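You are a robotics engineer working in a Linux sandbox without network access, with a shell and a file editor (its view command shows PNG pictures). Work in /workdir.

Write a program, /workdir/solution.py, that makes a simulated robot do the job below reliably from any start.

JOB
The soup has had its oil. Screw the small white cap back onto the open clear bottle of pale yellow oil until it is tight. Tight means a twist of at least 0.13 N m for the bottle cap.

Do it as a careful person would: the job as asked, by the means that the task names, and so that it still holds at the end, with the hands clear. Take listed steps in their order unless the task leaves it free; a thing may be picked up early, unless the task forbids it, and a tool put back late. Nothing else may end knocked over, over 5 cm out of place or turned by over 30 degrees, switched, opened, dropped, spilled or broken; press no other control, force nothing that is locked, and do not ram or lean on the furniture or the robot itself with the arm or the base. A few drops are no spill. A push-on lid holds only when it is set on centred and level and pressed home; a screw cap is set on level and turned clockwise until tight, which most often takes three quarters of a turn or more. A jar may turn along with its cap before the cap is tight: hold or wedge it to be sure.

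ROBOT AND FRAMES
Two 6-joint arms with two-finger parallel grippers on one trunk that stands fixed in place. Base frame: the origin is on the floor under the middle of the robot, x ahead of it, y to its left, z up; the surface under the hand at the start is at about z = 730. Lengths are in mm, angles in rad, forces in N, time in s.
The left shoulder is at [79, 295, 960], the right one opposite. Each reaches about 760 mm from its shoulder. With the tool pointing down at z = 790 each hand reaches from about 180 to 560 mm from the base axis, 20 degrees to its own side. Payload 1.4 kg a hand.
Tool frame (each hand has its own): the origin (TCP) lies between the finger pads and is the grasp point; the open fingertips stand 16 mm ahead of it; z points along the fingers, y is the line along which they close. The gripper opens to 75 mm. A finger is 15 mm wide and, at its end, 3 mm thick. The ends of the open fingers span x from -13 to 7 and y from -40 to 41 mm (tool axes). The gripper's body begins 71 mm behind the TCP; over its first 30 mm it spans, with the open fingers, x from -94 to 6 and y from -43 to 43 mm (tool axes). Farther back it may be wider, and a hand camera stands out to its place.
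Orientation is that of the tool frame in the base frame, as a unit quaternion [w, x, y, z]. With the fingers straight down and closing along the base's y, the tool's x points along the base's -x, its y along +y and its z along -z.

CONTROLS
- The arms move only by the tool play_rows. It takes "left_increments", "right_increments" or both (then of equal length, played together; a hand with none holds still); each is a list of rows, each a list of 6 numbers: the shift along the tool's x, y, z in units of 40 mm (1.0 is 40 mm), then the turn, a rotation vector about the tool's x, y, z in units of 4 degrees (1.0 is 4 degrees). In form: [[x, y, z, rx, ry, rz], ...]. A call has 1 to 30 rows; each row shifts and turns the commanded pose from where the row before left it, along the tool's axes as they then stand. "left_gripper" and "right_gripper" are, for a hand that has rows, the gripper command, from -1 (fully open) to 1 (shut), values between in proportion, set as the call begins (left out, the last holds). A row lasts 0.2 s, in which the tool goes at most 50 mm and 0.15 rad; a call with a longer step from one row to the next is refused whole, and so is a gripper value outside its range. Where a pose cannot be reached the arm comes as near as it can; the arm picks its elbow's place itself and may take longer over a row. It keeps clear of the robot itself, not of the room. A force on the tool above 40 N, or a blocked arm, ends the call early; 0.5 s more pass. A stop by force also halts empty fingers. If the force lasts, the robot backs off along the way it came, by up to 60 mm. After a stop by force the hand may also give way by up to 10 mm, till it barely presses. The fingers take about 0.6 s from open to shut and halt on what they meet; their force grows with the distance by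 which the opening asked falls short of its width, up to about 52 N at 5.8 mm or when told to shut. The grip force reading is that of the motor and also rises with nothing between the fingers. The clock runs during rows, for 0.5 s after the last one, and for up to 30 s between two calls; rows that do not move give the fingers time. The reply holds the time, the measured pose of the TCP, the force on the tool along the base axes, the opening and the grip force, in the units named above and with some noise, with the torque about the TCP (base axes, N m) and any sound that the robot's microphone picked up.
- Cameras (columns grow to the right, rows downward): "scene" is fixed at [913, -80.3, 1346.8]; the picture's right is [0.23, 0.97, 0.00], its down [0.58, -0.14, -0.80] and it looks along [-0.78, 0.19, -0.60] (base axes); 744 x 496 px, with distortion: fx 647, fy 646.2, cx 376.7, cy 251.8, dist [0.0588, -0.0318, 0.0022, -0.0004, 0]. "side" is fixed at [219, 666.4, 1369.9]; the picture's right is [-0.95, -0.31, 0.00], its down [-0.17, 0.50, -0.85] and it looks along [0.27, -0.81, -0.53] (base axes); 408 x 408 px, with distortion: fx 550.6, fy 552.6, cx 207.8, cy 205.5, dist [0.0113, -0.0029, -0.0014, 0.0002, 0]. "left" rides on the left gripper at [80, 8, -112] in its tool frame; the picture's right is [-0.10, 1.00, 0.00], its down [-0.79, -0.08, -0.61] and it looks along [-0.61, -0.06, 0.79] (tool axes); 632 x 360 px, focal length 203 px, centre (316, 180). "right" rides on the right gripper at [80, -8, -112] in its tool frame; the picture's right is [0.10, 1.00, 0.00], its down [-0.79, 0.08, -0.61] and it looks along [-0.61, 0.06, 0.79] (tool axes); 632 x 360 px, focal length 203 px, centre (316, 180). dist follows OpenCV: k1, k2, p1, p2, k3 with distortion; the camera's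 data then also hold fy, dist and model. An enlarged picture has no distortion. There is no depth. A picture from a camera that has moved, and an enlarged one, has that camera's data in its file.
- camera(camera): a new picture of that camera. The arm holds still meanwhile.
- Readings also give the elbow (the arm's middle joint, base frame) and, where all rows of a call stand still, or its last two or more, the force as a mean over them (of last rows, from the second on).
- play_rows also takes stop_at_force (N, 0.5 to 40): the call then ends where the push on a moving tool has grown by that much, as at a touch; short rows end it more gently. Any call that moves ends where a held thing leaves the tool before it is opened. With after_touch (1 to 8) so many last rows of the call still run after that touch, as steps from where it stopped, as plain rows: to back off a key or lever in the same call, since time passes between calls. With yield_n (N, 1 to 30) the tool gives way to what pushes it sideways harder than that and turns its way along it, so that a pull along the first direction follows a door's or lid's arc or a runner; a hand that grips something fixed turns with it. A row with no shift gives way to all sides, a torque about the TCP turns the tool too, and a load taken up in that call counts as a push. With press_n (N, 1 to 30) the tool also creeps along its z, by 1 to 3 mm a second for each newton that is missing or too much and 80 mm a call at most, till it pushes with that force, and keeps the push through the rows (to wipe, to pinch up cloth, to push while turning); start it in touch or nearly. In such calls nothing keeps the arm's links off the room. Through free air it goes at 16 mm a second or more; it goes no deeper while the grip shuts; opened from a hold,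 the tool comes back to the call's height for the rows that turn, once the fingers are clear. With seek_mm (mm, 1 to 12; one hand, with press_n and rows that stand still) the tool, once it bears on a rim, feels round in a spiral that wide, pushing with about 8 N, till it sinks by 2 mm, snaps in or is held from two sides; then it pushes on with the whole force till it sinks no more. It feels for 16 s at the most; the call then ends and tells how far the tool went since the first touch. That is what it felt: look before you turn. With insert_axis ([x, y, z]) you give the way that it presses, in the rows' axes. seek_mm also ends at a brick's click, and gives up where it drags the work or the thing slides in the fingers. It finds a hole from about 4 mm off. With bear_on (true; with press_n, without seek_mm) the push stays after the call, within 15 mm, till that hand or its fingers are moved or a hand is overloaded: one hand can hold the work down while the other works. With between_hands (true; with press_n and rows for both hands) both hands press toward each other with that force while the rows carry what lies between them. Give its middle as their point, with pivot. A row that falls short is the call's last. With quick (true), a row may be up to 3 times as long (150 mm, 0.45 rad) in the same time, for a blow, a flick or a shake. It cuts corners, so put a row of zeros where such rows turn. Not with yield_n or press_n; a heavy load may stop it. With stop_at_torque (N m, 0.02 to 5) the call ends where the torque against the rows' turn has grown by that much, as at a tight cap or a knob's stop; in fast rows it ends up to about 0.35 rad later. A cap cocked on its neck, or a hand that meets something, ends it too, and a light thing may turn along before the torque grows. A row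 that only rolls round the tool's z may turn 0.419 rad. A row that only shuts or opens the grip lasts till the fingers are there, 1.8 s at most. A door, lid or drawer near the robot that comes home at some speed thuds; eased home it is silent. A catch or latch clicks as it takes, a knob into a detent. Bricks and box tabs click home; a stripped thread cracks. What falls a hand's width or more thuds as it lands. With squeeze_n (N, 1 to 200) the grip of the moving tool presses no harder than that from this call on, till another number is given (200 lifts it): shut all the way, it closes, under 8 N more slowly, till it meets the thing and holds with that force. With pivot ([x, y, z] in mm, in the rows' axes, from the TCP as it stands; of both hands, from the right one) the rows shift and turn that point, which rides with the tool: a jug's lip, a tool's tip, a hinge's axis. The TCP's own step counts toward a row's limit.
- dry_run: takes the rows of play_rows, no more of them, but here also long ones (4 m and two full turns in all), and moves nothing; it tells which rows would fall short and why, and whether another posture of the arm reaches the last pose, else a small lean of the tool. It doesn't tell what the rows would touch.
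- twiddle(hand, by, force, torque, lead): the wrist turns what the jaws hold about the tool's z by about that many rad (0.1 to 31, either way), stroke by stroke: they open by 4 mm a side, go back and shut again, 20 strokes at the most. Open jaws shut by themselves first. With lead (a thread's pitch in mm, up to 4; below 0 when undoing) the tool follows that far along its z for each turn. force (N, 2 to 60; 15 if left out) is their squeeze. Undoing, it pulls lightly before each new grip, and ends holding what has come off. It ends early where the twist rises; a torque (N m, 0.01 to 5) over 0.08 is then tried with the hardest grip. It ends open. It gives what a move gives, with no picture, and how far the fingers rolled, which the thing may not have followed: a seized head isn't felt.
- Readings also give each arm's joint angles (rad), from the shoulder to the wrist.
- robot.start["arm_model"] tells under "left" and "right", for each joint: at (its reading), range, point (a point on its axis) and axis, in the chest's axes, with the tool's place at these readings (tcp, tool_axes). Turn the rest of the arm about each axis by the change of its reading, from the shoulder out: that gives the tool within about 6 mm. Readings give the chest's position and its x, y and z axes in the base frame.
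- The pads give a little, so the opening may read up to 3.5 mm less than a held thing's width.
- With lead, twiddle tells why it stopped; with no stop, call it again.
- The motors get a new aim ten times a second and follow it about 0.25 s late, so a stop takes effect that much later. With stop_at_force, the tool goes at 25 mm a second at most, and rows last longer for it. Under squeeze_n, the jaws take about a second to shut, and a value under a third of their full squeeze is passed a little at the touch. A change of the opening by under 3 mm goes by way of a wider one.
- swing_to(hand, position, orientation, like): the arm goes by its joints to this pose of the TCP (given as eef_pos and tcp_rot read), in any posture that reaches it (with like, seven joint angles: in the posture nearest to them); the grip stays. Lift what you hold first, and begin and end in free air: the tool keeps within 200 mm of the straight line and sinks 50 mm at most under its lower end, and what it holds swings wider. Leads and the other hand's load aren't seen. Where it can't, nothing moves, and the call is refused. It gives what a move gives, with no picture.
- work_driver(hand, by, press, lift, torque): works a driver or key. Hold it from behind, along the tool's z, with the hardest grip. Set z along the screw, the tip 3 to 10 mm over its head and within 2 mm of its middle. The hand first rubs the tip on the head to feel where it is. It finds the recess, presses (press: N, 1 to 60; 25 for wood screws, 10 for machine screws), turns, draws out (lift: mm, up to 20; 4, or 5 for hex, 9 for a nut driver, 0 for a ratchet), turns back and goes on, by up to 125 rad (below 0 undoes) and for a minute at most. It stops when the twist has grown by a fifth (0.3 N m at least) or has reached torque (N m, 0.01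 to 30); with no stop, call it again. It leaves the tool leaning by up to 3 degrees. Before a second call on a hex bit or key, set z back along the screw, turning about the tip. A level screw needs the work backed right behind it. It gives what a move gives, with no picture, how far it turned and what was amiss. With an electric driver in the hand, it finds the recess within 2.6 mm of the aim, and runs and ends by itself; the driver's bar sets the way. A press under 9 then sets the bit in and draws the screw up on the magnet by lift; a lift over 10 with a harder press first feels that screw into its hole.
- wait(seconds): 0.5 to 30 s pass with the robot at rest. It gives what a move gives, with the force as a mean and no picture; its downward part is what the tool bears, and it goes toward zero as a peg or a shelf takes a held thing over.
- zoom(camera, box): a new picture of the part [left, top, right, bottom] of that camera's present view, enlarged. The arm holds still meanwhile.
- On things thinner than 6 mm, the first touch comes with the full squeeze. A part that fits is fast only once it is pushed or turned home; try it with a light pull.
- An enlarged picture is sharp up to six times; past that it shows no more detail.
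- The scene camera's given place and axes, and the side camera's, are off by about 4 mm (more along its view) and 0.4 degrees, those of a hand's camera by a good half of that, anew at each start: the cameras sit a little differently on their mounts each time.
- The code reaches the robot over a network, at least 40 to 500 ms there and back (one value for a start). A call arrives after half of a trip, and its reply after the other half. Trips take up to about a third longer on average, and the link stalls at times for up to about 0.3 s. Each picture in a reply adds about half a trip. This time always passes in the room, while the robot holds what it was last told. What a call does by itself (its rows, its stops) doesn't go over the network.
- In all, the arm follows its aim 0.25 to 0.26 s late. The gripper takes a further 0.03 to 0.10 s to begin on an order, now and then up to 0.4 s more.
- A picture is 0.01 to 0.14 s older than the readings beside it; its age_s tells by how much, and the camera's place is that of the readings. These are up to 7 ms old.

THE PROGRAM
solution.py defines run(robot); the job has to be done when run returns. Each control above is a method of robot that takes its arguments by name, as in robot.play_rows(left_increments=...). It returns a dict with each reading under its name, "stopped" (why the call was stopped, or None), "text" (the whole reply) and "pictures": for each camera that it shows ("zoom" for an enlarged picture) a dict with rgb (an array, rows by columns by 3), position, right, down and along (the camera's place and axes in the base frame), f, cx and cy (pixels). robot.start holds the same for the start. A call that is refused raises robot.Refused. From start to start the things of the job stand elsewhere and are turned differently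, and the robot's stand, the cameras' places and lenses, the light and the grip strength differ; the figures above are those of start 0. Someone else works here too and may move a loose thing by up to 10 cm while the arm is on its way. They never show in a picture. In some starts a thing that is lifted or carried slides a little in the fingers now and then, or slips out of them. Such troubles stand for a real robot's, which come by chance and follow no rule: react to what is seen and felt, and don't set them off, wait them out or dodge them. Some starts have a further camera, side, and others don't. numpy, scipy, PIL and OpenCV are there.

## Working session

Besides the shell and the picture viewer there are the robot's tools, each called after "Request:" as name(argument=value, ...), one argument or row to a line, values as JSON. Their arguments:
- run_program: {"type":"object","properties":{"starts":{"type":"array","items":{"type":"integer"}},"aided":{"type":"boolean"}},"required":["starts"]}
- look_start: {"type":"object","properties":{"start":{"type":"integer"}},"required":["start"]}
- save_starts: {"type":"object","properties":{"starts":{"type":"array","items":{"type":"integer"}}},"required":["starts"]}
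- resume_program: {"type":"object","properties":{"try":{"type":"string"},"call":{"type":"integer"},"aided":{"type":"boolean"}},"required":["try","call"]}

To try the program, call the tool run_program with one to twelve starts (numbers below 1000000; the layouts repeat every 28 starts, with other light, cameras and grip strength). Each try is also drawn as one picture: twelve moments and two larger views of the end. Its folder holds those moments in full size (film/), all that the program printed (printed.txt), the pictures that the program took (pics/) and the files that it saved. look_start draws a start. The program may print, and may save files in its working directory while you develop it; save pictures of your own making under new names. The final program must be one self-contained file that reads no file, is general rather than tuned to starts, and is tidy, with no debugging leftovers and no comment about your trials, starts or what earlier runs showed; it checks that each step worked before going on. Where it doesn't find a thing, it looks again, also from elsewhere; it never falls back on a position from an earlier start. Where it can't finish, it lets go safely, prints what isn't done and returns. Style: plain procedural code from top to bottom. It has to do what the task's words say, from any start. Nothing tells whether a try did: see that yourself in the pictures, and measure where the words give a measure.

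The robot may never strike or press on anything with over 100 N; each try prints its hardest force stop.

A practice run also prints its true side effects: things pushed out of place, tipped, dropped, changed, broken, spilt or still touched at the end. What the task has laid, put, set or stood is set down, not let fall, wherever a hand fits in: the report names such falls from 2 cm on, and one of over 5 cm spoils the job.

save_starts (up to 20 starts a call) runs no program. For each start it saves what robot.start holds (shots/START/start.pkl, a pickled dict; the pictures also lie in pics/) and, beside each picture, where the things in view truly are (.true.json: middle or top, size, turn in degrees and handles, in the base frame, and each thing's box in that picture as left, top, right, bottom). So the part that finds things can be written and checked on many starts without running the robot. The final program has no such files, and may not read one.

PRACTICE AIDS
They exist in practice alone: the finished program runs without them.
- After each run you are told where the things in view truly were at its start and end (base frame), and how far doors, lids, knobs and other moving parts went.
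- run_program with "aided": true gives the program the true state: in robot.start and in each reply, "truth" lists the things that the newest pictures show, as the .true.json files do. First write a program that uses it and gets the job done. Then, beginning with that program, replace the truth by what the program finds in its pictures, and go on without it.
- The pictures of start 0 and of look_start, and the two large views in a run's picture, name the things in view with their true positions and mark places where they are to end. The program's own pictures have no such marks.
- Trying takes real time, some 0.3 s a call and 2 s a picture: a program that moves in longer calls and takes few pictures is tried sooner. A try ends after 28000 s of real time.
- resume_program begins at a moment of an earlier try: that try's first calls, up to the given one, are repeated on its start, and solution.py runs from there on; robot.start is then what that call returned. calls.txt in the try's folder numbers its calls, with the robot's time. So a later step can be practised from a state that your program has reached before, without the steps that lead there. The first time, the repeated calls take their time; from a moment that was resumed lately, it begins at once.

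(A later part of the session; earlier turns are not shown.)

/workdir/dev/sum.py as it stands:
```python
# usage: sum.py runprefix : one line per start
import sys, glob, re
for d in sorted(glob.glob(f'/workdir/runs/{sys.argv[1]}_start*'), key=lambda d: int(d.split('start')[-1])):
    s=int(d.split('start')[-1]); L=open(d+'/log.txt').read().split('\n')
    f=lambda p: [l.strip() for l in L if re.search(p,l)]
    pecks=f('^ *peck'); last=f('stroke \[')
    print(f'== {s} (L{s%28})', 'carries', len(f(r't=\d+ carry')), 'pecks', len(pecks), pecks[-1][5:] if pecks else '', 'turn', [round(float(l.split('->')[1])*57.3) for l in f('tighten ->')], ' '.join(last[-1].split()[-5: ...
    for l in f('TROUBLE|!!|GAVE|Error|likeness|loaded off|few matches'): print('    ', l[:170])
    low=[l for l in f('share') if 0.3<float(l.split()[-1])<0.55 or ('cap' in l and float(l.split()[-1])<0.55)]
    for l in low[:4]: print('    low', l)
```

Request:
run_program(
  starts=[125330,800499,450427,637777,505537,26178,777738,329274,315939,613357,741048,711013],
)

```text
start 125330: the program ran to its end; ended at 384 s after 200 calls; force stops 0; side effects: none; picture: runs/047_start125330/film.png
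truly, at the start (base frame, mm): almond oil bottle middle [501.0, 11.0, 805.0], turned 143.0 degrees; marrow piece middle [461.0, -141.0, 825.0], turned 90.0 degrees; bottle cap middle [452.0, -256.0, 867.0], turned 87.0 degrees; green pepper piece middle [477.0, -172.0, 825.0], turned 90.0 degrees; green pepper piece middle [489.0, -102.0, 824.0], turned 90.0 degrees; tomato piece middle [484.0, -145.0, 821.0], turned 90.0 degrees; marrow piece middle [500.0, -123.0, 823.0], turned 90.0 degrees; onion piece middle [504.0, -86.0, 825.0], turned 90.0 degrees; cabbage piece middle [505.0, -74.0, 825.0], turned 90.0 degrees; marrow piece middle [498.0, -181.0, 824.0], turned 90.0 degrees; cabbage piece middle [518.0, -100.0, 825.0], turned 90.0 degrees; green pepper piece middle [520.0, -114.0, 825.0], turned 90.0 degrees; onion piece middle [521.0, -55.0, 823.0], turned 90.0 degrees; onion piece middle [528.0, -80.0, 823.0], turned 90.0 degrees; tomato piece middle [528.0, -143.0, 820.0], turned 90.0 degrees; olive oil bottle middle [452.0, -256.0, 804.0], turned 87.0 degrees
truly, at the end (base frame, mm): almond oil bottle middle [506.0, 8.0, 805.0], turned 144.0 degrees; bottle cap middle [453.0, -256.0, 867.0], turned 87.0 degrees; salt shaker middle [410.0, 420.0, 774.0], turned 100.0 degrees; olive oil bottle middle [453.0, -256.0, 804.0], turned 87.0 degrees; green pepper piece middle [477.0, -172.0, 825.0], turned 90.0 degrees; marrow piece middle [516.0, -201.0, 825.0], turned 90.0 degrees; pepper shaker middle [400.0, 500.0, 774.0], turned 70.0 degrees; marrow piece middle [498.0, -181.0, 824.0], turned 90.0 degrees; marrow piece middle [461.0, -141.0, 825.0], turned 90.0 degrees; tomato piece middle [484.0, -145.0, 821.0], turned 90.0 degrees; onion piece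 middle [526.0, -178.0, 823.0], turned 90.0 degrees; marrow piece middle [550.0, -196.0, 822.0], turned 90.0 degrees; cabbage piece middle [555.0, -178.0, 826.0], turned 90.0 degrees; steel ladle middle [504.0, -449.0, 742.0], turned -126.0 degrees; marrow piece middle [500.0, -123.0, 823.0], turned 90.0 degrees; tomato piece middle [528.0, -143.0, 820.0], turned 90.0 degrees
Trouble: the bottle is not where it was
The cap is on and tight.

start 800499: the program ran to its end; ended at 402 s after 182 calls; force stops 0; side effects: none; picture: runs/047_start800499/film.png
truly, at the start (base frame, mm): almond oil bottle middle [530.0, -76.0, 805.0], turned 15.0 degrees; marrow piece middle [411.0, -241.0, 825.0], turned 90.0 degrees; green pepper piece middle [439.0, -202.0, 824.0], turned 90.0 degrees; cabbage piece middle [455.0, -174.0, 825.0], turned 90.0 degrees; onion piece middle [454.0, -186.0, 825.0], turned 90.0 degrees; tomato piece middle [434.0, -245.0, 821.0], turned 90.0 degrees; marrow piece middle [450.0, -223.0, 823.0], turned 90.0 degrees; cabbage piece middle [468.0, -200.0, 825.0], turned 90.0 degrees; onion piece middle [471.0, -155.0, 823.0], turned 90.0 degrees; green pepper piece middle [427.0, -272.0, 825.0], turned 90.0 degrees; green pepper piece middle [470.0, -214.0, 825.0], turned 90.0 degrees; onion piece middle [478.0, -180.0, 823.0], turned 90.0 degrees; bottle cap middle [402.0, -356.0, 867.0], turned 87.0 degrees; marrow piece middle [486.0, -210.0, 825.0], turned 90.0 degrees; marrow piece middle [448.0, -281.0, 824.0], turned 90.0 degrees; tomato piece middle [478.0, -243.0, 820.0], turned 90.0 degrees
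truly, at the end (base frame, mm): almond oil bottle middle [533.0, -81.0, 805.0], turned 16.0 degrees; bottle cap middle [402.0, -356.0, 867.0], turned 87.0 degrees; green pepper piece middle [427.0, -272.0, 825.0], turned 90.0 degrees; marrow piece middle [411.0, -241.0, 825.0], turned 90.0 degrees; marrow piece middle [448.0, -281.0, 824.0], turned 90.0 degrees; olive oil bottle middle [402.0, -356.0, 804.0], turned 87.0 degrees; salt shaker middle [360.0, 320.0, 774.0], turned 100.0 degrees; marrow piece middle [466.0, -301.0, 825.0], turned 90.0 degrees; tomato piece middle [434.0, -245.0, 821.0], turned 90.0 degrees; onion piece middle [476.0, -278.0, 823.0], turned 90.0 degrees; pepper shaker middle [350.0, 400.0, 774.0], turned 70.0 degrees; marrow piece middle [450.0, -223.0, 823.0], turned 90.0 degrees; green pepper piece middle [439.0, -202.0, 824.0], turned 90.0 degrees; marrow piece middle [500.0, -296.0, 822.0], turned 90.0 degrees; tomato piece middle [478.0, -243.0, 820.0], turned 90.0 degrees; cabbage piece middle [505.0, -278.0, 826.0], turned 90.0 degrees
The cap is on and tight.

start 450427: the program ran to its end; ended at 300 s after 169 calls; force stops 0; side effects: none; picture: runs/047_start450427/film.png
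truly, at the start (base frame, mm): almond oil bottle middle [412.0, 24.0, 805.0], turned 81.0 degrees; marrow piece middle [411.0, -141.0, 825.0], turned 90.0 degrees; green pepper piece middle [439.0, -102.0, 824.0], turned 90.0 degrees; tomato piece middle [434.0, -145.0, 821.0], turned 90.0 degrees; bottle cap middle [402.0, -256.0, 867.0], turned 87.0 degrees; cabbage piece middle [455.0, -74.0, 825.0], turned 90.0 degrees; marrow piece middle [450.0, -123.0, 823.0], turned 90.0 degrees; cabbage piece middle [468.0, -100.0, 825.0], turned 90.0 degrees; green pepper piece middle [470.0, -114.0, 825.0], turned 90.0 degrees; marrow piece middle [448.0, -181.0, 824.0], turned 90.0 degrees; onion piece middle [471.0, -55.0, 823.0], turned 90.0 degrees; onion piece middle [478.0, -80.0, 823.0], turned 90.0 degrees; marrow piece middle [486.0, -110.0, 825.0], turned 90.0 degrees; tomato piece middle [478.0, -143.0, 820.0], turned 90.0 degrees; onion piece middle [476.0, -178.0, 823.0], turned 90.0 degrees; marrow piece middle [466.0, -201.0, 825.0], turned 90.0 degrees
truly, at the end (base frame, mm): almond oil bottle middle [413.0, 25.0, 805.0], turned 76.0 degrees; bottle cap middle [402.0, -256.0, 867.0], turned 87.0 degrees; olive oil bottle middle [402.0, -256.0, 804.0], turned 87.0 degrees; salt shaker middle [360.0, 420.0, 774.0], turned 100.0 degrees; green pepper piece middle [427.0, -172.0, 825.0], turned 90.0 degrees; marrow piece middle [466.0, -201.0, 825.0], turned 90.0 degrees; marrow piece middle [448.0, -181.0, 824.0], turned 90.0 degrees; marrow piece middle [411.0, -141.0, 825.0], turned 90.0 degrees; onion piece middle [476.0, -178.0, 823.0], turned 90.0 degrees; tomato piece middle [434.0, -145.0, 821.0], turned 90.0 degrees; marrow piece middle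 [500.0, -196.0, 822.0], turned 90.0 degrees; cabbage piece middle [505.0, -178.0, 826.0], turned 90.0 degrees; steel ladle middle [454.0, -449.0, 742.0], turned -126.0 degrees; pepper shaker middle [350.0, 500.0, 774.0], turned 70.0 degrees; marrow piece middle [450.0, -123.0, 823.0], turned 90.0 degrees; tomato piece middle [478.0, -143.0, 820.0], turned 90.0 degrees
The cap is on and tight.

start 637777: the program ran to its end; ended at 347 s after 183 calls; force stops 0; side effects: none; picture: runs/047_start637777/film.png
truly, at the start (base frame, mm): almond oil bottle middle [494.0, -78.0, 805.0], turned 9.0 degrees; green pepper piece middle [439.0, -202.0, 824.0], turned 90.0 degrees; marrow piece middle [411.0, -241.0, 825.0], turned 90.0 degrees; cabbage piece middle [456.0, -174.0, 825.0], turned 90.0 degrees; onion piece middle [471.0, -155.0, 823.0], turned 90.0 degrees; marrow piece middle [450.0, -223.0, 823.0], turned 90.0 degrees; cabbage piece middle [468.0, -200.0, 825.0], turned 90.0 degrees; tomato piece middle [434.0, -244.0, 821.0], turned 90.0 degrees; onion piece middle [478.0, -180.0, 823.0], turned 90.0 degrees; green pepper piece middle [470.0, -214.0, 825.0], turned 90.0 degrees; marrow piece middle [486.0, -210.0, 825.0], turned 90.0 degrees; marrow piece middle [508.0, -142.0, 825.0], turned 90.0 degrees; pumpkin piece middle [506.0, -162.0, 822.0], turned 90.0 degrees; tomato piece middle [501.0, -190.0, 822.0], turned 90.0 degrees; marrow piece middle [448.0, -281.0, 824.0], turned 90.0 degrees; tomato piece middle [478.0, -242.0, 820.0], turned 90.0 degrees
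truly, at the end (base frame, mm): almond oil bottle middle [496.0, -83.0, 805.0], turned 8.0 degrees; bottle cap middle [403.0, -355.0, 867.0], turned 87.0 degrees; marrow piece middle [411.0, -241.0, 825.0], turned 90.0 degrees; olive oil bottle middle [403.0, -355.0, 804.0], turned 87.0 degrees; marrow piece middle [448.0, -281.0, 824.0], turned 90.0 degrees; salt shaker middle [360.0, 320.0, 774.0], turned 100.0 degrees; marrow piece middle [466.0, -301.0, 825.0], turned 90.0 degrees; tomato piece middle [434.0, -244.0, 821.0], turned 90.0 degrees; onion piece middle [476.0, -278.0, 823.0], turned 90.0 degrees; pepper shaker middle [350.0, 400.0, 774.0], turned 70.0 degrees; marrow piece middle [450.0, -223.0, 823.0], turned 90.0 degrees; green pepper piece middle [439.0, -202.0, 824.0], turned 90.0 degrees; marrow piece middle [500.0, -296.0, 822.0], turned 90.0 degrees; tomato piece middle [478.0, -242.0, 820.0], turned 90.0 degrees; cabbage piece middle [505.0, -278.0, 826.0], turned 90.0 degrees; cabbage piece middle [506.0, -271.0, 826.0], turned 90.0 degrees
The cap is on and tight.

start 505537: the program ran to its end; ended at 423 s after 219 calls; force stops 0; side effects: none; picture: runs/047_start505537/film.png
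truly, at the start (base frame, mm): almond oil bottle middle [469.0, -35.0, 805.0], turned 141.0 degrees; green pepper piece middle [489.0, -152.0, 824.0], turned 90.0 degrees; tomato piece middle [484.0, -194.0, 821.0], turned 90.0 degrees; bottle cap middle [453.0, -305.0, 867.0], turned 87.0 degrees; cabbage piece middle [505.0, -124.0, 825.0], turned 90.0 degrees; marrow piece middle [500.0, -173.0, 823.0], turned 90.0 degrees; cabbage piece middle [518.0, -150.0, 825.0], turned 90.0 degrees; marrow piece middle [498.0, -231.0, 824.0], turned 90.0 degrees; onion piece middle [521.0, -105.0, 823.0], turned 90.0 degrees; onion piece middle [528.0, -130.0, 823.0], turned 90.0 degrees; marrow piece middle [536.0, -160.0, 825.0], turned 90.0 degrees; tomato piece middle [528.0, -192.0, 820.0], turned 90.0 degrees; onion piece middle [526.0, -228.0, 823.0], turned 90.0 degrees; marrow piece middle [516.0, -251.0, 825.0], turned 90.0 degrees; tomato piece middle [551.0, -140.0, 822.0], turned 90.0 degrees; olive oil bottle middle [453.0, -305.0, 804.0], turned 87.0 degrees
truly, at the end (base frame, mm): almond oil bottle middle [466.0, -33.0, 805.0], turned 143.0 degrees; bottle cap middle [453.0, -305.0, 867.0], turned 87.0 degrees; salt shaker middle [410.0, 370.0, 774.0], turned 100.0 degrees; olive oil bottle middle [453.0, -305.0, 804.0], turned 87.0 degrees; pepper shaker middle [400.0, 450.0, 774.0], turned 70.0 degrees; marrow piece middle [498.0, -231.0, 824.0], turned 90.0 degrees; marrow piece middle [516.0, -251.0, 825.0], turned 90.0 degrees; tomato piece middle [484.0, -194.0, 821.0], turned 90.0 degrees; onion piece middle [526.0, -228.0, 823.0], turned 90.0 degrees; marrow piece middle [500.0, -173.0, 823.0], turned 90.0 degrees; marrow piece middle [550.0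, -246.0, 822.0], turned 90.0 degrees; green pepper piece middle [489.0, -152.0, 824.0], turned 90.0 degrees; tomato piece middle [528.0, -192.0, 820.0], turned 90.0 degrees; green pepper piece middle [520.0, -164.0, 825.0], turned 90.0 degrees; cabbage piece middle [518.0, -150.0, 825.0], turned 90.0 degrees; soup bowl middle [565.0, 425.0, 758.0], turned 160.0 degrees
Trouble: the left hand was stopped on its way: stopped in row 5 (left hand): the held thing left the tool; the commanded pose is now the measured one
The cap is on and tight.

start 26178: the program ran to its end; ended at 343 s after 179 calls; force stops 0; side effects: none; picture: runs/047_start26178/film.png
truly, at the start (base frame, mm): almond oil bottle middle [568.0, -34.0, 805.0], turned 28.0 degrees; green pepper piece middle [489.0, -152.0, 824.0], turned 90.0 degrees; tomato piece middle [484.0, -195.0, 821.0], turned 90.0 degrees; cabbage piece middle [505.0, -124.0, 825.0], turned 90.0 degrees; marrow piece middle [500.0, -173.0, 823.0], turned 90.0 degrees; bottle cap middle [452.0, -306.0, 867.0], turned 87.0 degrees; cabbage piece middle [518.0, -150.0, 825.0], turned 90.0 degrees; onion piece middle [521.0, -105.0, 823.0], turned 90.0 degrees; onion piece middle [528.0, -130.0, 823.0], turned 90.0 degrees; marrow piece middle [498.0, -231.0, 824.0], turned 90.0 degrees; marrow piece middle [536.0, -160.0, 825.0], turned 90.0 degrees; tomato piece middle [528.0, -193.0, 820.0], turned 90.0 degrees; tomato piece middle [551.0, -140.0, 822.0], turned 90.0 degrees; onion piece middle [526.0, -228.0, 823.0], turned 90.0 degrees; marrow piece middle [516.0, -251.0, 825.0], turned 90.0 degrees; pumpkin piece middle [556.0, -112.0, 822.0], turned 90.0 degrees
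truly, at the end (base frame, mm): almond oil bottle middle [573.0, -37.0, 805.0], turned 34.0 degrees; bottle cap middle [452.0, -306.0, 867.0], turned 87.0 degrees; salt shaker middle [410.0, 370.0, 774.0], turned 100.0 degrees; olive oil bottle middle [452.0, -306.0, 804.0], turned 87.0 degrees; pepper shaker middle [400.0, 450.0, 774.0], turned 70.0 degrees; marrow piece middle [498.0, -231.0, 824.0], turned 90.0 degrees; marrow piece middle [516.0, -251.0, 825.0], turned 90.0 degrees; tomato piece middle [484.0, -195.0, 821.0], turned 90.0 degrees; onion piece middle [526.0, -228.0, 823.0], turned 90.0 degrees; marrow piece middle [500.0, -173.0, 823.0], turned 90.0 degrees; marrow piece middle [550.0, -246.0, 822.0], turned 90.0 degrees; green pepper piece middle [489.0, -152.0, 824.0], turned 90.0 degrees; tomato piece middle [528.0, -193.0, 820.0], turned 90.0 degrees; cabbage piece middle [518.0, -150.0, 825.0], turned 90.0 degrees; marrow piece middle [536.0, -160.0, 825.0], turned 90.0 degrees; soup bowl middle [565.0, 425.0, 758.0], turned 160.0 degrees
The cap is on and tight.

start 777738: the program ran to its end; ended at 394 s after 204 calls; force stops 0; side effects: none; picture: runs/047_start777738/film.png
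truly, at the start (base frame, mm): almond oil bottle middle [350.0, -102.0, 802.0], turned 93.0 degrees; bottle cap middle [452.0, -306.0, 867.0], turned 87.0 degrees; tomato piece middle [484.0, -195.0, 821.0], turned 90.0 degrees; green pepper piece middle [489.0, -152.0, 824.0], turned 90.0 degrees; marrow piece middle [498.0, -231.0, 824.0], turned 90.0 degrees; marrow piece middle [500.0, -173.0, 823.0], turned 90.0 degrees; marrow piece middle [516.0, -251.0, 825.0], turned 90.0 degrees; olive oil bottle middle [452.0, -306.0, 804.0], turned 87.0 degrees; cabbage piece middle [505.0, -124.0, 825.0], turned 90.0 degrees; cabbage piece middle [518.0, -150.0, 825.0], turned 90.0 degrees; onion piece middle [526.0, -228.0, 823.0], turned 90.0 degrees; tomato piece middle [528.0, -193.0, 820.0], turned 90.0 degrees; marrow piece middle [536.0, -160.0, 825.0], turned 90.0 degrees; onion piece middle [528.0, -130.0, 823.0], turned 90.0 degrees; onion piece middle [521.0, -105.0, 823.0], turned 90.0 degrees; marrow piece middle [550.0, -246.0, 822.0], turned 90.0 degrees
truly, at the end (base frame, mm): almond oil bottle middle [348.0, -98.0, 802.0], turned 82.0 degrees; bottle cap middle [452.0, -306.0, 867.0], turned 87.0 degrees; salt shaker middle [410.0, 370.0, 774.0], turned 100.0 degrees; olive oil bottle middle [452.0, -306.0, 804.0], turned 87.0 degrees; pepper shaker middle [400.0, 450.0, 774.0], turned 70.0 degrees; marrow piece middle [498.0, -231.0, 824.0], turned 90.0 degrees; marrow piece middle [516.0, -251.0, 825.0], turned 90.0 degrees; bottle cap middle [348.0, -98.0, 870.0], turned -69.0 degrees; tomato piece middle [484.0, -195.0, 821.0], turned 90.0 degrees; onion piece middle [526.0, -228.0, 823.0], turned 90.0 degrees; marrow piece middle [500.0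, -173.0, 823.0], turned 90.0 degrees; marrow piece middle [550.0, -246.0, 822.0], turned 90.0 degrees; green pepper piece middle [489.0, -152.0, 824.0], turned 90.0 degrees; tomato piece middle [528.0, -193.0, 820.0], turned 90.0 degrees; green pepper piece middle [520.0, -164.0, 825.0], turned 90.0 degrees; cabbage piece middle [518.0, -150.0, 825.0], turned 90.0 degrees
Trouble: the bottle is not where it was
The cap is on and tight.

start 329274: the program ran to its end; ended at 324 s after 167 calls; force stops 0; side effects: none; picture: runs/047_start329274/film.png
truly, at the start (base frame, mm): almond oil bottle middle [318.0, -73.0, 802.0], turned -105.0 degrees; marrow piece middle [411.0, -191.0, 825.0], turned 90.0 degrees; bottle cap middle [402.0, -306.0, 867.0], turned 87.0 degrees; green pepper piece middle [439.0, -152.0, 824.0], turned 90.0 degrees; tomato piece middle [434.0, -195.0, 821.0], turned 90.0 degrees; marrow piece middle [450.0, -173.0, 823.0], turned 90.0 degrees; cabbage piece middle [455.0, -124.0, 825.0], turned 90.0 degrees; marrow piece middle [448.0, -231.0, 824.0], turned 90.0 degrees; cabbage piece middle [468.0, -150.0, 825.0], turned 90.0 degrees; green pepper piece middle [470.0, -164.0, 825.0], turned 90.0 degrees; onion piece middle [471.0, -105.0, 823.0], turned 90.0 degrees; onion piece middle [478.0, -130.0, 823.0], turned 90.0 degrees; marrow piece middle [486.0, -160.0, 825.0], turned 90.0 degrees; tomato piece middle [478.0, -193.0, 820.0], turned 90.0 degrees; marrow piece middle [466.0, -251.0, 825.0], turned 90.0 degrees; onion piece middle [476.0, -228.0, 823.0], turned 90.0 degrees
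truly, at the end (base frame, mm): almond oil bottle middle [317.0, -69.0, 802.0], turned -108.0 degrees; bottle cap middle [402.0, -306.0, 867.0], turned 87.0 degrees; olive oil bottle middle [402.0, -306.0, 804.0], turned 87.0 degrees; salt shaker middle [360.0, 370.0, 774.0], turned 100.0 degrees; marrow piece middle [466.0, -251.0, 825.0], turned 90.0 degrees; marrow piece middle [448.0, -231.0, 824.0], turned 90.0 degrees; marrow piece middle [411.0, -191.0, 825.0], turned 90.0 degrees; tomato piece middle [434.0, -195.0, 821.0], turned 90.0 degrees; onion piece middle [476.0, -228.0, 823.0], turned 90.0 degrees; marrow piece middle [500.0, -246.0, 822.0], turned 90.0 degrees; pepper shaker middle [350.0, 450.0, 774.0], turned 70.0 degrees; cabbage piece middle [505.0, -228.0, 826.0], turned 90.0 degrees; marrow piece middle [450.0, -173.0, 823.0], turned 90.0 degrees; tomato piece middle [478.0, -193.0, 820.0], turned 90.0 degrees; green pepper piece middle [439.0, -152.0, 824.0], turned 90.0 degrees; green pepper piece middle [470.0, -164.0, 825.0], turned 90.0 degrees
The cap is on and tight.

start 315939: the program ran to its end; ended at 309 s after 180 calls; force stops 0; side effects: none; picture: runs/047_start315939/film.png
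truly, at the start (base frame, mm): almond oil bottle middle [550.0, 93.0, 802.0], turned -41.0 degrees; marrow piece middle [511.0, -141.0, 825.0], turned 90.0 degrees; green pepper piece middle [539.0, -102.0, 824.0], turned 90.0 degrees; bottle cap middle [503.0, -255.0, 867.0], turned 87.0 degrees; tomato piece middle [534.0, -144.0, 821.0], turned 90.0 degrees; cabbage piece middle [555.0, -74.0, 825.0], turned 90.0 degrees; marrow piece middle [550.0, -123.0, 823.0], turned 90.0 degrees; cabbage piece middle [568.0, -100.0, 825.0], turned 90.0 degrees; marrow piece middle [548.0, -181.0, 824.0], turned 90.0 degrees; green pepper piece middle [570.0, -114.0, 825.0], turned 90.0 degrees; onion piece middle [571.0, -55.0, 823.0], turned 90.0 degrees; onion piece middle [578.0, -80.0, 823.0], turned 90.0 degrees; olive oil bottle middle [503.0, -255.0, 804.0], turned 87.0 degrees; tomato piece middle [578.0, -142.0, 820.0], turned 90.0 degrees; marrow piece middle [586.0, -110.0, 825.0], turned 90.0 degrees; marrow piece middle [566.0, -201.0, 825.0], turned 90.0 degrees
truly, at the end (base frame, mm): almond oil bottle middle [548.0, 97.0, 802.0], turned -41.0 degrees; bottle cap middle [503.0, -255.0, 867.0], turned 87.0 degrees; salt shaker middle [460.0, 420.0, 774.0], turned 100.0 degrees; olive oil bottle middle [503.0, -255.0, 804.0], turned 87.0 degrees; pepper shaker middle [450.0, 500.0, 774.0], turned 70.0 degrees; bottle cap middle [548.0, 97.0, 870.0], turned 144.0 degrees; marrow piece middle [511.0, -141.0, 825.0], turned 90.0 degrees; marrow piece middle [548.0, -181.0, 824.0], turned 90.0 degrees; marrow piece middle [566.0, -201.0, 825.0], turned 90.0 degrees; tomato piece middle [534.0, -144.0, 821.0], turned 90.0 degrees; onion piece middle [576.0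, -178.0, 823.0], turned 90.0 degrees; marrow piece middle [550.0, -123.0, 823.0], turned 90.0 degrees; marrow piece middle [600.0, -196.0, 822.0], turned 90.0 degrees; green pepper piece middle [539.0, -102.0, 824.0], turned 90.0 degrees; cabbage piece middle [605.0, -178.0, 826.0], turned 90.0 degrees; steel ladle middle [555.0, -448.0, 742.0], turned -126.0 degrees
The cap is on and tight.

start 613357: the program ran to its end; ended at 292 s after 142 calls; force stops 0; side effects: none; picture: runs/047_start613357/film.png
truly, at the start (base frame, mm): almond oil bottle middle [466.0, 131.0, 802.0], turned -33.0 degrees; marrow piece middle [411.0, -141.0, 825.0], turned 90.0 degrees; green pepper piece middle [439.0, -102.0, 824.0], turned 90.0 degrees; cabbage piece middle [455.0, -74.0, 825.0], turned 90.0 degrees; tomato piece middle [434.0, -145.0, 821.0], turned 90.0 degrees; marrow piece middle [450.0, -123.0, 823.0], turned 90.0 degrees; onion piece middle [471.0, -55.0, 823.0], turned 90.0 degrees; cabbage piece middle [468.0, -100.0, 825.0], turned 90.0 degrees; onion piece middle [478.0, -80.0, 823.0], turned 90.0 degrees; bottle cap middle [402.0, -256.0, 867.0], turned 87.0 degrees; marrow piece middle [486.0, -110.0, 825.0], turned 90.0 degrees; marrow piece middle [448.0, -181.0, 824.0], turned 90.0 degrees; salt shaker middle [360.0, 420.0, 774.0], turned 100.0 degrees; marrow piece middle [508.0, -42.0, 825.0], turned 90.0 degrees; tomato piece middle [478.0, -143.0, 820.0], turned 90.0 degrees; pumpkin piece middle [506.0, -62.0, 822.0], turned 90.0 degrees
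truly, at the end (base frame, mm): almond oil bottle middle [471.0, 134.0, 802.0], turned -50.0 degrees; bottle cap middle [471.0, 134.0, 870.0], turned -130.0 degrees; marrow piece middle [508.0, -42.0, 825.0], turned 90.0 degrees; salt shaker middle [360.0, 420.0, 774.0], turned 100.0 degrees; onion piece middle [471.0, -55.0, 823.0], turned 90.0 degrees; pumpkin piece middle [506.0, -62.0, 822.0], turned 90.0 degrees; cabbage piece middle [455.0, -74.0, 825.0], turned 90.0 degrees; onion piece middle [478.0, -80.0, 823.0], turned 90.0 degrees; marrow piece middle [548.0, -71.0, 824.0], turned 90.0 degrees; tomato piece middle [501.0, -90.0, 822.0], turned 90.0 degrees; cabbage piece middle [468.0, -100.0, 825.0], turned 90.0 degrees; green pepper piece middle [439.0, -102.0, 824.0], turned 90.0 degrees; marrow piece middle [543.0, -90.0, 823.0], turned 90.0 degrees; marrow piece middle [486.0, -110.0, 825.0], turned 90.0 degrees; pepper shaker middle [350.0, 500.0, 774.0], turned 70.0 degrees; marrow piece middle [450.0, -123.0, 823.0], turned 90.0 degrees
The cap is on and tight.

start 741048: the program ran to its end; ended at 246 s after 130 calls; force stops 0; side effects: none; picture: runs/047_start741048/film.png
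truly, at the start (base frame, mm): almond oil bottle middle [328.0, 46.0, 802.0], turned 109.0 degrees; green pepper piece middle [439.0, -152.0, 824.0], turned 90.0 degrees; cabbage piece middle [455.0, -124.0, 825.0], turned 90.0 degrees; marrow piece middle [411.0, -191.0, 825.0], turned 90.0 degrees; onion piece middle [471.0, -105.0, 823.0], turned 90.0 degrees; marrow piece middle [450.0, -173.0, 823.0], turned 90.0 degrees; cabbage piece middle [468.0, -150.0, 825.0], turned 90.0 degrees; tomato piece middle [434.0, -194.0, 821.0], turned 90.0 degrees; onion piece middle [478.0, -130.0, 823.0], turned 90.0 degrees; marrow piece middle [508.0, -92.0, 825.0], turned 90.0 degrees; marrow piece middle [486.0, -160.0, 825.0], turned 90.0 degrees; pumpkin piece middle [506.0, -112.0, 822.0], turned 90.0 degrees; tomato piece middle [501.0, -140.0, 822.0], turned 90.0 degrees; marrow piece middle [448.0, -231.0, 824.0], turned 90.0 degrees; tomato piece middle [478.0, -192.0, 820.0], turned 90.0 degrees; bottle cap middle [403.0, -305.0, 867.0], turned 87.0 degrees
truly, at the end (base frame, mm): almond oil bottle middle [332.0, 52.0, 802.0], turned 90.0 degrees; bottle cap middle [332.0, 52.0, 870.0], turned -3.0 degrees; salt shaker middle [360.0, 370.0, 774.0], turned 100.0 degrees; pepper shaker middle [350.0, 450.0, 774.0], turned 70.0 degrees; onion piece middle [471.0, -105.0, 823.0], turned 90.0 degrees; cabbage piece middle [455.0, -124.0, 825.0], turned 90.0 degrees; green pepper piece middle [439.0, -152.0, 824.0], turned 90.0 degrees; marrow piece middle [508.0, -92.0, 825.0], turned 90.0 degrees; onion piece middle [478.0, -130.0, 823.0], turned 90.0 degrees; cabbage piece middle [468.0, -150.0, 825.0], turned 90.0 degrees; pumpkin piece middle [506.0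, -112.0, 822.0], turned 90.0 degrees; soup bowl middle [515.0, 425.0, 758.0], turned 160.0 degrees; marrow piece middle [411.0, -191.0, 825.0], turned 90.0 degrees; marrow piece middle [450.0, -173.0, 823.0], turned 90.0 degrees; tomato piece middle [501.0, -140.0, 822.0], turned 90.0 degrees; marrow piece middle [486.0, -160.0, 825.0], turned 90.0 degrees
The cap is on and tight.

start 711013: the program ran to its end; ended at 317 s after 179 calls; force stops 0; side effects: none; picture: runs/047_start711013/film.png
truly, at the start (base frame, mm): almond oil bottle middle [483.0, 60.0, 802.0], turned -113.0 degrees; marrow piece middle [461.0, -191.0, 825.0], turned 90.0 degrees; green pepper piece middle [489.0, -152.0, 824.0], turned 90.0 degrees; cabbage piece middle [505.0, -124.0, 825.0], turned 90.0 degrees; tomato piece middle [484.0, -194.0, 821.0], turned 90.0 degrees; marrow piece middle [500.0, -173.0, 823.0], turned 90.0 degrees; cabbage piece middle [518.0, -150.0, 825.0], turned 90.0 degrees; onion piece middle [521.0, -105.0, 823.0], turned 90.0 degrees; green pepper piece middle [520.0, -164.0, 825.0], turned 90.0 degrees; onion piece middle [528.0, -130.0, 823.0], turned 90.0 degrees; bottle cap middle [453.0, -305.0, 867.0], turned 87.0 degrees; marrow piece middle [498.0, -231.0, 824.0], turned 90.0 degrees; marrow piece middle [536.0, -160.0, 825.0], turned 90.0 degrees; tomato piece middle [528.0, -192.0, 820.0], turned 90.0 degrees; tomato piece middle [551.0, -140.0, 822.0], turned 90.0 degrees; marrow piece middle [558.0, -92.0, 825.0], turned 90.0 degrees
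truly, at the end (base frame, mm): almond oil bottle middle [482.0, 60.0, 802.0], turned -118.0 degrees; bottle cap middle [453.0, -305.0, 867.0], turned 87.0 degrees; salt shaker middle [410.0, 370.0, 774.0], turned 100.0 degrees; olive oil bottle middle [453.0, -305.0, 804.0], turned 87.0 degrees; marrow piece middle [461.0, -191.0, 825.0], turned 90.0 degrees; marrow piece middle [498.0, -231.0, 824.0], turned 90.0 degrees; tomato piece middle [484.0, -194.0, 821.0], turned 90.0 degrees; onion piece middle [526.0, -228.0, 823.0], turned 90.0 degrees; bottle cap middle [482.0, 60.0, 870.0], turned -111.0 degrees; marrow piece middle [500.0, -173.0, 823.0], turned 90.0 degrees; marrow piece middle [550.0, -246.0, 822.0], turned 90.0 degrees; green pepper piece middle [489.0, -152.0, 824.0], turned 90.0 degrees; tomato piece middle [528.0, -192.0, 820.0], turned 90.0 degrees; green pepper piece middle [520.0, -164.0, 825.0], turned 90.0 degrees; cabbage piece middle [518.0, -150.0, 825.0], turned 90.0 degrees; soup bowl middle [565.0, 425.0, 758.0], turned 160.0 degrees
The cap is on and tight.
```

```bash
cd /workdir/dev; python3 sum.py 047 2>/dev/null; for s in 125330 505537 777738; do echo "=== $s"; grep -v "^ *peck" ../runs/047_start$s/log.txt | cut -c1-200 | head -75; done
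```

```text
== 26178 (L26) carries 3 pecks 3 [  1.2   0.2 -11.8] F 4.6 turn [274] 25/11 28/14 26/17 29/15 39/22 end 179 343.1 real 939
     loaded off [-3.3  0.9 -4.9] w 24.7
== 125330 (L2) carries 3 pecks 3 [  0.4   0.6 -12.8] F 8.0 turn [278] 28/14 24/11 29/17 31/20 48/35 end 200 383.9 real 1038
     loaded off [-0.7  0.7 -5.2] w 19.0
     loaded off [ 6.9 -4.2 11.9] w 18.8
     #57 TROUBLE in hold_bottle the bottle is not where it was
== 315939 (L15) carries 3 pecks 2 [  0.2  -0.  -11. ] F 7.8 turn [276] 26/12 29/15 28/17 30/12 40/23 end 180 308.6 real 750
     loaded off [-2.9  1.7 -5.1] w 21.0
     loaded off [-2.9  2.1 -5.5] w 24.6
== 329274 (L22) carries 2 pecks 2 [  1.5   0.5 -11.4] F 5.9 turn [276] 22/13 29/14 32/19 29/16 37/19 end 167 324.2 real 897
== 450427 (L19) carries 2 pecks 2 [  0.2   0.3 -12. ] F 5.5 turn [278] 21/14 28/17 26/17 25/19 37/27 end 169 299.9 real 898
    low #74 cap [381.2 100.5 931.2] -> [ 2.8  1.6 -0.5] share 0.53
== 505537 (L25) carries 4 pecks 2 [  1.1   0.6 -12.2] F 7.1 turn [278] 28/15 29/13 30/20 33/22 53/36 end 219 422.9 real 1181
     few matches side 0
     #29 !! stopped in row 5 (left hand): the held thing left the tool; the commanded pose is now the measured one
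     #30 TROUBLE in carry the left hand was stopped on its way: stopped in row 5 (left hand): the held thing left the tool; the commanded pose is now the measured one
     loaded off [-1.1  2.2 -4.6] w 20.9
     loaded off [-1.9  2.1 -4.5] w 24.5
== 613357 (L17) carries 1 pecks 3 [  1.3  -0.4 -12.4] F 4.8 turn [279] 27/15 29/24 29/15 27/16 38/21 end 142 291.9 real 812
== 637777 (L21) carries 3 pecks 2 [  1.1  -0.4 -11.7] F 6.3 turn [277] 21/11 31/15 28/12 29/19 42/28 end 183 346.5 real 943
     loaded off [-3.4  3.3 -4.3] w 21.0
     loaded off [-3.6  0.8 -4.9] w 24.4
== 711013 (L9) carries 3 pecks 2 [  0.    0.  -12.5] F 6.2 turn [280] 16/7 26/17 30/17 27/13 44/31 end 179 317.1 real 843
== 741048 (L0) carries 0 pecks 3 [  0.4  -0.3 -11.3] F 8.3 turn [296] 30/13 25/8 -7/-12 21/9 42/25 end 130 245.9 real 696
== 777738 (L10) carries 3 pecks 4 [  1.1  -1.  -13.3] F 6.4 turn [278] 2.1] w 24.8 38.3 43/27 end 204 393.8 real 1019
     loaded off [-0.3 -4.2 16.2] w 20.5
     #57 TROUBLE in hold_bottle the bottle is not where it was
    low #13 mouth [ 346. -102.  875.] -> [ 2.1  2.6 -0. ] share 0.51
    low #110 cap [377.6  29.  927.2] -> [ 1.3  0.1 -0.9] share 0.51
== 800499 (L7) carries 3 pecks 2 [ -0.2   0.7 -11.6] F 6.1 turn [277] 22/15 33/19 29/14 27/17 42/30 end 182 402.1 real 1033
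     loaded off [-1.2  1.2 -7.4] w 20.8
     loaded off [-2.5  2.3 -4. ] w 20.8
=== 125330
 #0 t=0 close_bottle 
  #10 cap [590.  140.  744.8] -> [ 0.6 -1.2  0.3] share 0.94
  #13 mouth [500.  11. 875.] -> [ 1.7 -0.7 -0.1] share 0.92
  #13 t=37 bring_bottle_near 
   plan_carry  _ bottle [501.7  10.3 874.9] [400.  100.  874.9] -> (<h-33 t24> 38 20)
   #13 t=37 take  bottle [501.7  10.3 874.9] <h-33 t24>
    #18 mouth [501.7  10.3 875. ] -> [ 4.2 -3.1  1.3] share 0.88
    grip left 10 -> 21.7
    grip left 45 -> 20.9
   take -> [505.9   7.2 876.3]
   #26 t=69 carry  [399.9 100.3 858.1]<h-33 t24> 38
    loaded off [-0.7  0.7 -5.2] w 19.0
    loaded off [ 6.9 -4.2 11.9] w 18.8
  bring_bottle_near -> heading=55.0 stroke=[74.5  9.5]
  #34 t=85 bring_cap_near  heading=55.0 stroke=[74.5  9.5]
   plan_carry  _ cap [590.6 138.8 745.1] [500.  140.  745.1] -> (<h-17 t24> 18 20)
   #34 t=85 take  cap [590.6 138.8 745.1] <h-17 t24>
    #40 cap [590.6 138.8 744.8] -> [-0.7  0.3  0.5] share 0.89
    settle left [ 1.5 -0.   0.4]
    grip left 22 -> 24.5
   take -> [589.9 139.1 745.3]
   #48 t=110 carry  [494.2 140.7 749.7]<h-17 t23> 18
  #53 t=117 hold_bottle  heading=55.0 stroke=[74.5  9.5]
   #57 mouth [400. 100. 875.] -> [-13.2   7.7  -0.6] share 1.00
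  #57 TROUBLE in hold_bottle the bottle is not where it was
 #57 t=122 close_bottle 
  #67 cap [500.  140.  744.8] -> [ 0.1 -0.1 -0.1] share 0.94
  #70 mouth [387. 106. 875.] -> [ 0.4  1.2 -1.2] share 0.93
  #70 t=158 bring_bottle_near 
  bring_bottle_near -> heading=59.99999999999999 stroke=[79.5 14.5]
  #70 t=158 bring_cap_near  heading=59.99999999999999 stroke=[79.5 14.5]
  #70 t=158 hold_bottle  heading=59.99999999999999 stroke=[79.5 14.5]
   #73 mouth [387.4 107.2 875. ] -> [ 0.  -0.6 -1.1] share 0.97
   grip right 10 -> 37.1
   grip right 200 -> 36.6
   #93 mouth [387.4 106.6 875. ] -> [ 1.7 -2.1 -1. ] share 0.97
  #93 t=204 fetch_cap 
   #93 t=204 take  cap [500.1 139.9 744.7] <h-20 t0>
    #98 cap [500.1 139.9 744.8] -> [ 0.2 -0.4 -0.1] share 0.97
    grip left 22 -> 24.8
   take -> [500.2 139.5 744.7]
  #102 t=224 seat_cap 
   #107 cap [388.2 105.4 927.5] -> [ 0.6  0.4 -0.9] share 0.61
   cap_in_hand  left [0.5 0.  5.1] -> [ 0.  -0.5  5.9]
   #108 mouth [389.1 104.5 875. ] -> [ 0.2  0.1 -1.2] share 0.89
   try_on_neck  [ 0.  -0.5  5.9] 1.39 -> True
  seat_cap -> [388.8 105.2 875.8]
  #114 t=246 tighten  [388.8 105.2 875.8]
   #121 stroke [-1.5 -0.2  7.8] w 24.7 36.5 10/4 7/5 11/4 9/4 8/-1
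   #130 stroke [-0.1  0.7  4.1] w 24.8 36.5 7/2 12/1 8/7 7/-5 7/-2
   #141 stroke [-0.   0.1  3.7] w 24.5 36.3 8/4 8/4 8/1 6/4 10/2 7/3 5/-3
   #154 stroke [-0.9 -0.3  3.3] w 25.2 36.3 8/-1 7/-0 10/4 5/3 4/4 6/4 17/3 15/9 20/10
   #164 stroke [1.1 0.9 3.1] w 24.6 36.3 25/13 28/14 24/11 29/17 31/20 48/35
  tighten -> 4.85
  #165 t=317 cap_on_bottle 
   #169 mouth [389.3 104.6 875. ] -> [-2.1 -6.   0. ] share 0.22
   #170 cap [389.3 104.6 878. ] -> [ 1.3 -1.3 -0.7] share 0.83
  cap_on_bottle -> [390.6 103.3 877.8]
 #170 t=320 put_bottle_back 
  #178 cap [390.6 103.3 878. ] -> [-2.8  2.6 -0.7] share 0.89
  plan_carry  _ bottle [387.9 105.9 877.3] [505.9   7.2 877.3] -> (<h-31 t24> 38 20)
  #178 t=342 take  bottle [387.9 105.9 877.3] <h-31 t24>
   grip left 10 -> 25.3
   grip left 45 -> 24.8
  take -> [387.9 105.9 877.3]
  #190 t=366 carry  [505.8   6.4 867.6]<h-30 t24> 38
 end 200 383.9 real 1038
=== 505537
 few matches side 0
 #0 t=0 close_bottle 
  #10 cap [593.   91.  744.8] -> [-2.5  1.3  0.4] share 0.97
  #13 mouth [472. -32. 875.] -> [-1.4 -1.2  0. ] share 0.88
  #13 t=37 bring_bottle_near 
   plan_carry  _ bottle [470.6 -33.2 875. ] [400.  40. 875.] -> (<h-39 t24> 38 20)
   #13 t=37 take  bottle [470.6 -33.2 875. ] <h-39 t24>
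    #18 mouth [470.6 -33.2 875. ] -> [-0.1  0.7  0.5] share 0.99
    grip left 10 -> 21.2
    grip left 45 -> 21.4
   take -> [470.6 -32.5 875.5]
   #28 t=75 carry  [400.5  38.8 859.6]<h-39 t24> 38
    #29 !! stopped in row 5 (left hand): the held thing left the tool; the commanded pose is now the measured one
   #30 TROUBLE in carry the left hand was stopped on its way: stopped in row 5 (left hand): the held thing left the tool; the commanded pose is now the measured one
 #33 t=82 close_bottle 
  #43 cap [590.   92.  744.8] -> [-1.4  0.5  0.1] share 0.99
  #46 mouth [468. -29. 875.] -> [-0.8 -0.4 -0.3] share 0.89
  #46 t=115 bring_bottle_near 
   plan_carry  _ bottle [467.2 -29.4 874.7] [400.   60.  874.7] -> (<h-99 t32> 38 20)
   #46 t=115 take  bottle [467.2 -29.4 874.7] <h-99 t32>
    #51 mouth [467.2 -29.4 875. ] -> [-0.  -1.8  0.2] share 0.81
    grip left 10 -> 21.2
    grip left 45 -> 20.9
   take -> [467.1 -31.1 875.2]
   #61 t=149 carry  [397.8  58.2 857.2]<h-99 t33> 38
    loaded off [-1.1  2.2 -4.6] w 20.9
  bring_bottle_near -> heading=55.0 stroke=[74.8  9.8]
  #67 t=159 bring_cap_near  heading=55.0 stroke=[74.8  9.8]
   plan_carry  _ cap [588.6  92.5 744.9] [500.  140.  744.9] -> (<h-21 t24> 18 20)
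   #67 t=159 take  cap [588.6  92.5 744.9] <h-21 t24>
    #73 cap [588.6  92.5 744.8] -> [ 0.7 -0.5 -0.2] share 0.83
    grip left 22 -> 24.6
   take -> [589.3  92.1 744.6]
   #78 t=181 carry  [496.2 140.3 750.1]<h-21 t24> 18
  #83 t=188 hold_bottle  heading=55.0 stroke=[74.8  9.8]
   #87 mouth [400.  60. 875.] -> [-3.   2.3 -1. ] share 0.99
   grip right 10 -> 36.6
   grip right 200 -> 36.1
   #108 mouth [397.   62.3 875. ] -> [ 2.5 -1.  -1.1] share 0.97
  #108 t=227 fetch_cap 
   #108 t=227 take  cap [500.  140.  744.9] <h-20 t0>
    #113 cap [500.  140.  744.8] -> [ 0.5 -0.8 -0. ] share 0.94
    grip left 22 -> 24.9
   take -> [500.5 139.2 744.8]
  #118 t=250 seat_cap 
   #123 cap [399.2  63.6 930.1] -> [-2.1 -1.3  0. ] share 0.61
   cap_in_hand  left [-0.6  0.   4. ] -> [1.2 1.6 4. ]
   #124 mouth [399.4  61.3 875. ] -> [ 0.3  0.8 -1.3] share 0.93
   try_on_neck  [1.2 1.6 4. ] 1.31 -> True
  seat_cap -> [399.3  63.4 876.3]
  #130 t=274 tighten  [399.3  63.4 876.3]
   #137 stroke [-0.5 -1.1  6.4] w 24.6 35.5 8/-4 11/3 10/-1 10/1 7/-3
   #148 stroke [0.1 0.7 4. ] w 24.7 35.5 8/6 10/-0 11/4 4/-1 6/-0
   #159 stroke [ 0.7 -0.5  3.7] w 24.4 35.5 6/5 10/-0 15/4 8/1 7/1 9/-2 8/2
   #172 stroke [0.6 0.2 4.3] w 24.8 35.5 8/-2 14/8 12/1 9/-4 7/-0 3/5 15/9 23/14 23/12
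   #183 stroke [1.5 2.2 2. ] w 24.8 35.5 25/16 28/15 29/13 30/20 33/22 53/36
  tighten -> 4.85
  #184 t=352 cap_on_bottle 
   #188 mouth [399.7  62.1 875. ] -> [-5. -4.  0.] share 0.22
   #189 cap [399.7  62.1 878. ] -> [-0.5  0.9 -0.8] share 0.85
  cap_on_bottle -> [399.2  63.  877.7]
 #189 t=355 put_bottle_back 
  #197 cap [399.2  63.  878. ] -> [-2.3  2.1 -0.8] share 0.86
  plan_carry  _ bottle [396.9  65.2 877.2] [470.6 -32.5 877.2] -> (<h25 t40> 38 20)
  #197 t=378 take  bottle [396.9  65.2 877.2] <h25 t40>
   grip left 10 -> 24.9
   grip left 45 -> 24.5
  take -> [396.9  65.2 877.2]
  #209 t=404 carry  [471.2 -31.9 868.4]<h25 t40> 38
   loaded off [-1.9  2.1 -4.5] w 24.5
 end 219 422.9 real 1181
=== 777738
 #0 t=0 close_bottle 
  #10 cap [585.   89.  744.8] -> [0.8 0.9 0.5] share 0.88
  #13 mouth [ 346. -102.  875.] -> [ 2.1  2.6 -0. ] share 0.51
  #13 t=36 bring_bottle_near 
   plan_carry  _ bottle [348.1 -99.4 875. ] [380.  40. 875.] -> (<h-54 t12> 18 20)
   #13 t=36 take  bottle [348.1 -99.4 875. ] <h-54 t12>
    #18 mouth [348.1 -99.4 875. ] -> [-1.5 -0.7 -0.9] share 0.97
    grip left 10 -> 21.6
    grip left 45 -> 21.3
   take -> [ 346.6 -100.1  874.1]
   #27 t=68 carry  [381.1  41.1 856.6]<h-54 t12> 18
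    loaded off [-0.3 -4.2 16.2] w 20.5
  bring_bottle_near -> heading=59.99999999999999 stroke=[75.9 10.9]
  #34 t=83 bring_cap_near  heading=59.99999999999999 stroke=[75.9 10.9]
   plan_carry  _ cap [585.8  89.9 745.3] [500.  140.  745.3] -> (<h-22 t24> 18 20)
   #34 t=83 take  cap [585.8  89.9 745.3] <h-22 t24>
    #40 cap [585.8  89.9 744.8] -> [-0.4  0.2  0.5] share 0.88
    settle left [-0.5  0.6  1.2]
    grip left 22 -> 24.6
   take -> [585.4  90.  745.3]
   #47 t=103 carry  [498.8 141.4 750. ]<h-22 t24> 18
  #53 t=112 hold_bottle  heading=59.99999999999999 stroke=[75.9 10.9]
   #57 mouth [380.  40. 875.] -> [ -4.8 -11.1  -0.8] share 1.00
  #57 TROUBLE in hold_bottle the bottle is not where it was
 #57 t=117 close_bottle 
  #67 cap [500.  138.  744.8] -> [0.4 0.3 0.2] share 0.97
  #70 mouth [376.  28. 875.] -> [-0.3  2.8 -0.7] share 1.00
  #70 t=154 bring_bottle_near 
  bring_bottle_near -> heading=65.0 stroke=[74.6 19.6]
  #70 t=154 bring_cap_near  heading=65.0 stroke=[74.6 19.6]
  #70 t=154 hold_bottle  heading=65.0 stroke=[74.6 19.6]
   #73 mouth [375.7  30.8 875. ] -> [-0.  -1.3 -1. ] share 0.96
   grip right 10 -> 41.1
   grip right 200 -> 40.1
   #93 mouth [375.7  29.5 875. ] -> [ 2.2 -4.3 -1. ] share 1.00
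  #93 t=200 fetch_cap 
   #93 t=200 take  cap [500.4 138.3 745. ] <h-40 t0>
    #98 cap [500.4 138.3 744.8] -> [ 0.5 -0.5  0. ] share 0.97
    settle left [ 1.3 -0.2  1. ]
    grip left 22 -> 24.9
   take -> [500.9 137.8 744.8]
  #106 t=227 seat_cap 
   #110 cap [377.6  29.  927.2] -> [ 1.3  0.1 -0.9] share 0.51
   cap_in_hand  left [2.3 0.  8.2] -> [ 1.8 -1.2  9.1]
   #111 mouth [377.8  25.3 875. ] -> [ 0.2  0.1 -0.9] share 0.96
   settle left [ 0.2 -0.9  0.8]
   try_on_neck  [ 1.8 -1.2  9.1] 1.30 -> True
  seat_cap -> [379.3  26.1 875.6]
  #118 t=252 tighten  [379.3  26.1 875.6]
   #124 stroke [ 2.4  2.5 10.2] w 24.8 38.4 9/-3 6/6 10/4 11/-0
   #132 stroke [2.9 2.3 2.4] w 24.5 38.3 13/3 9/-1 13/-3 11/8
   #140 stroke [2.6 2.2 1.6] w 24.6 38.3 9/3 8/-4 10/-0 6/-0
   #151 stroke [2.5 2.6 4.5] w 24.3 38.3 11/4 6/4 10/4 8/6 13/6 10/-3 11/-2
   #165 stroke [1.5 1.8 4.8] w 25.0 38.3 8/1 5/1 11/-1 17/7 20/12 28/9 25/15 29/17 30/17 37/24
   #170 stroke [2.7 4.  2.1] w 24.8 38.3 43/27
  tighten -> 4.85
  #171 t=327 cap_on_bottle 
   #175 mouth [378.1  25.4 875. ] -> [-2.4 -3.6  0. ] share 0.21
   #176 cap [378.1  25.4 878. ] -> [ 1.6 -0.2 -0.7] share 0.79
  cap_on_bottle -> [379.6  25.2 878.1]
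 #176 t=329 put_bottle_back 
  #184 cap [379.6  25.2 878. ] -> [-1.8  2.4 -0.9] share 0.83
  plan_carry  _ bottle [377.8  27.6 877.1] [ 346.6 -100.1  877.1] -> (<h59 t0> 18 20)
  #184 t=352 take  bottle [377.8  27.6 877.1] <h59 t0>
   grip left 10 -> 24.6
   grip left 45 -> 24.2
  take -> [377.8  27.6 877.1]
  #195 t=376 carry  [344.7 -99.5 866.1]<h59 t0> 18
 end 204 393.8 real 1019
```

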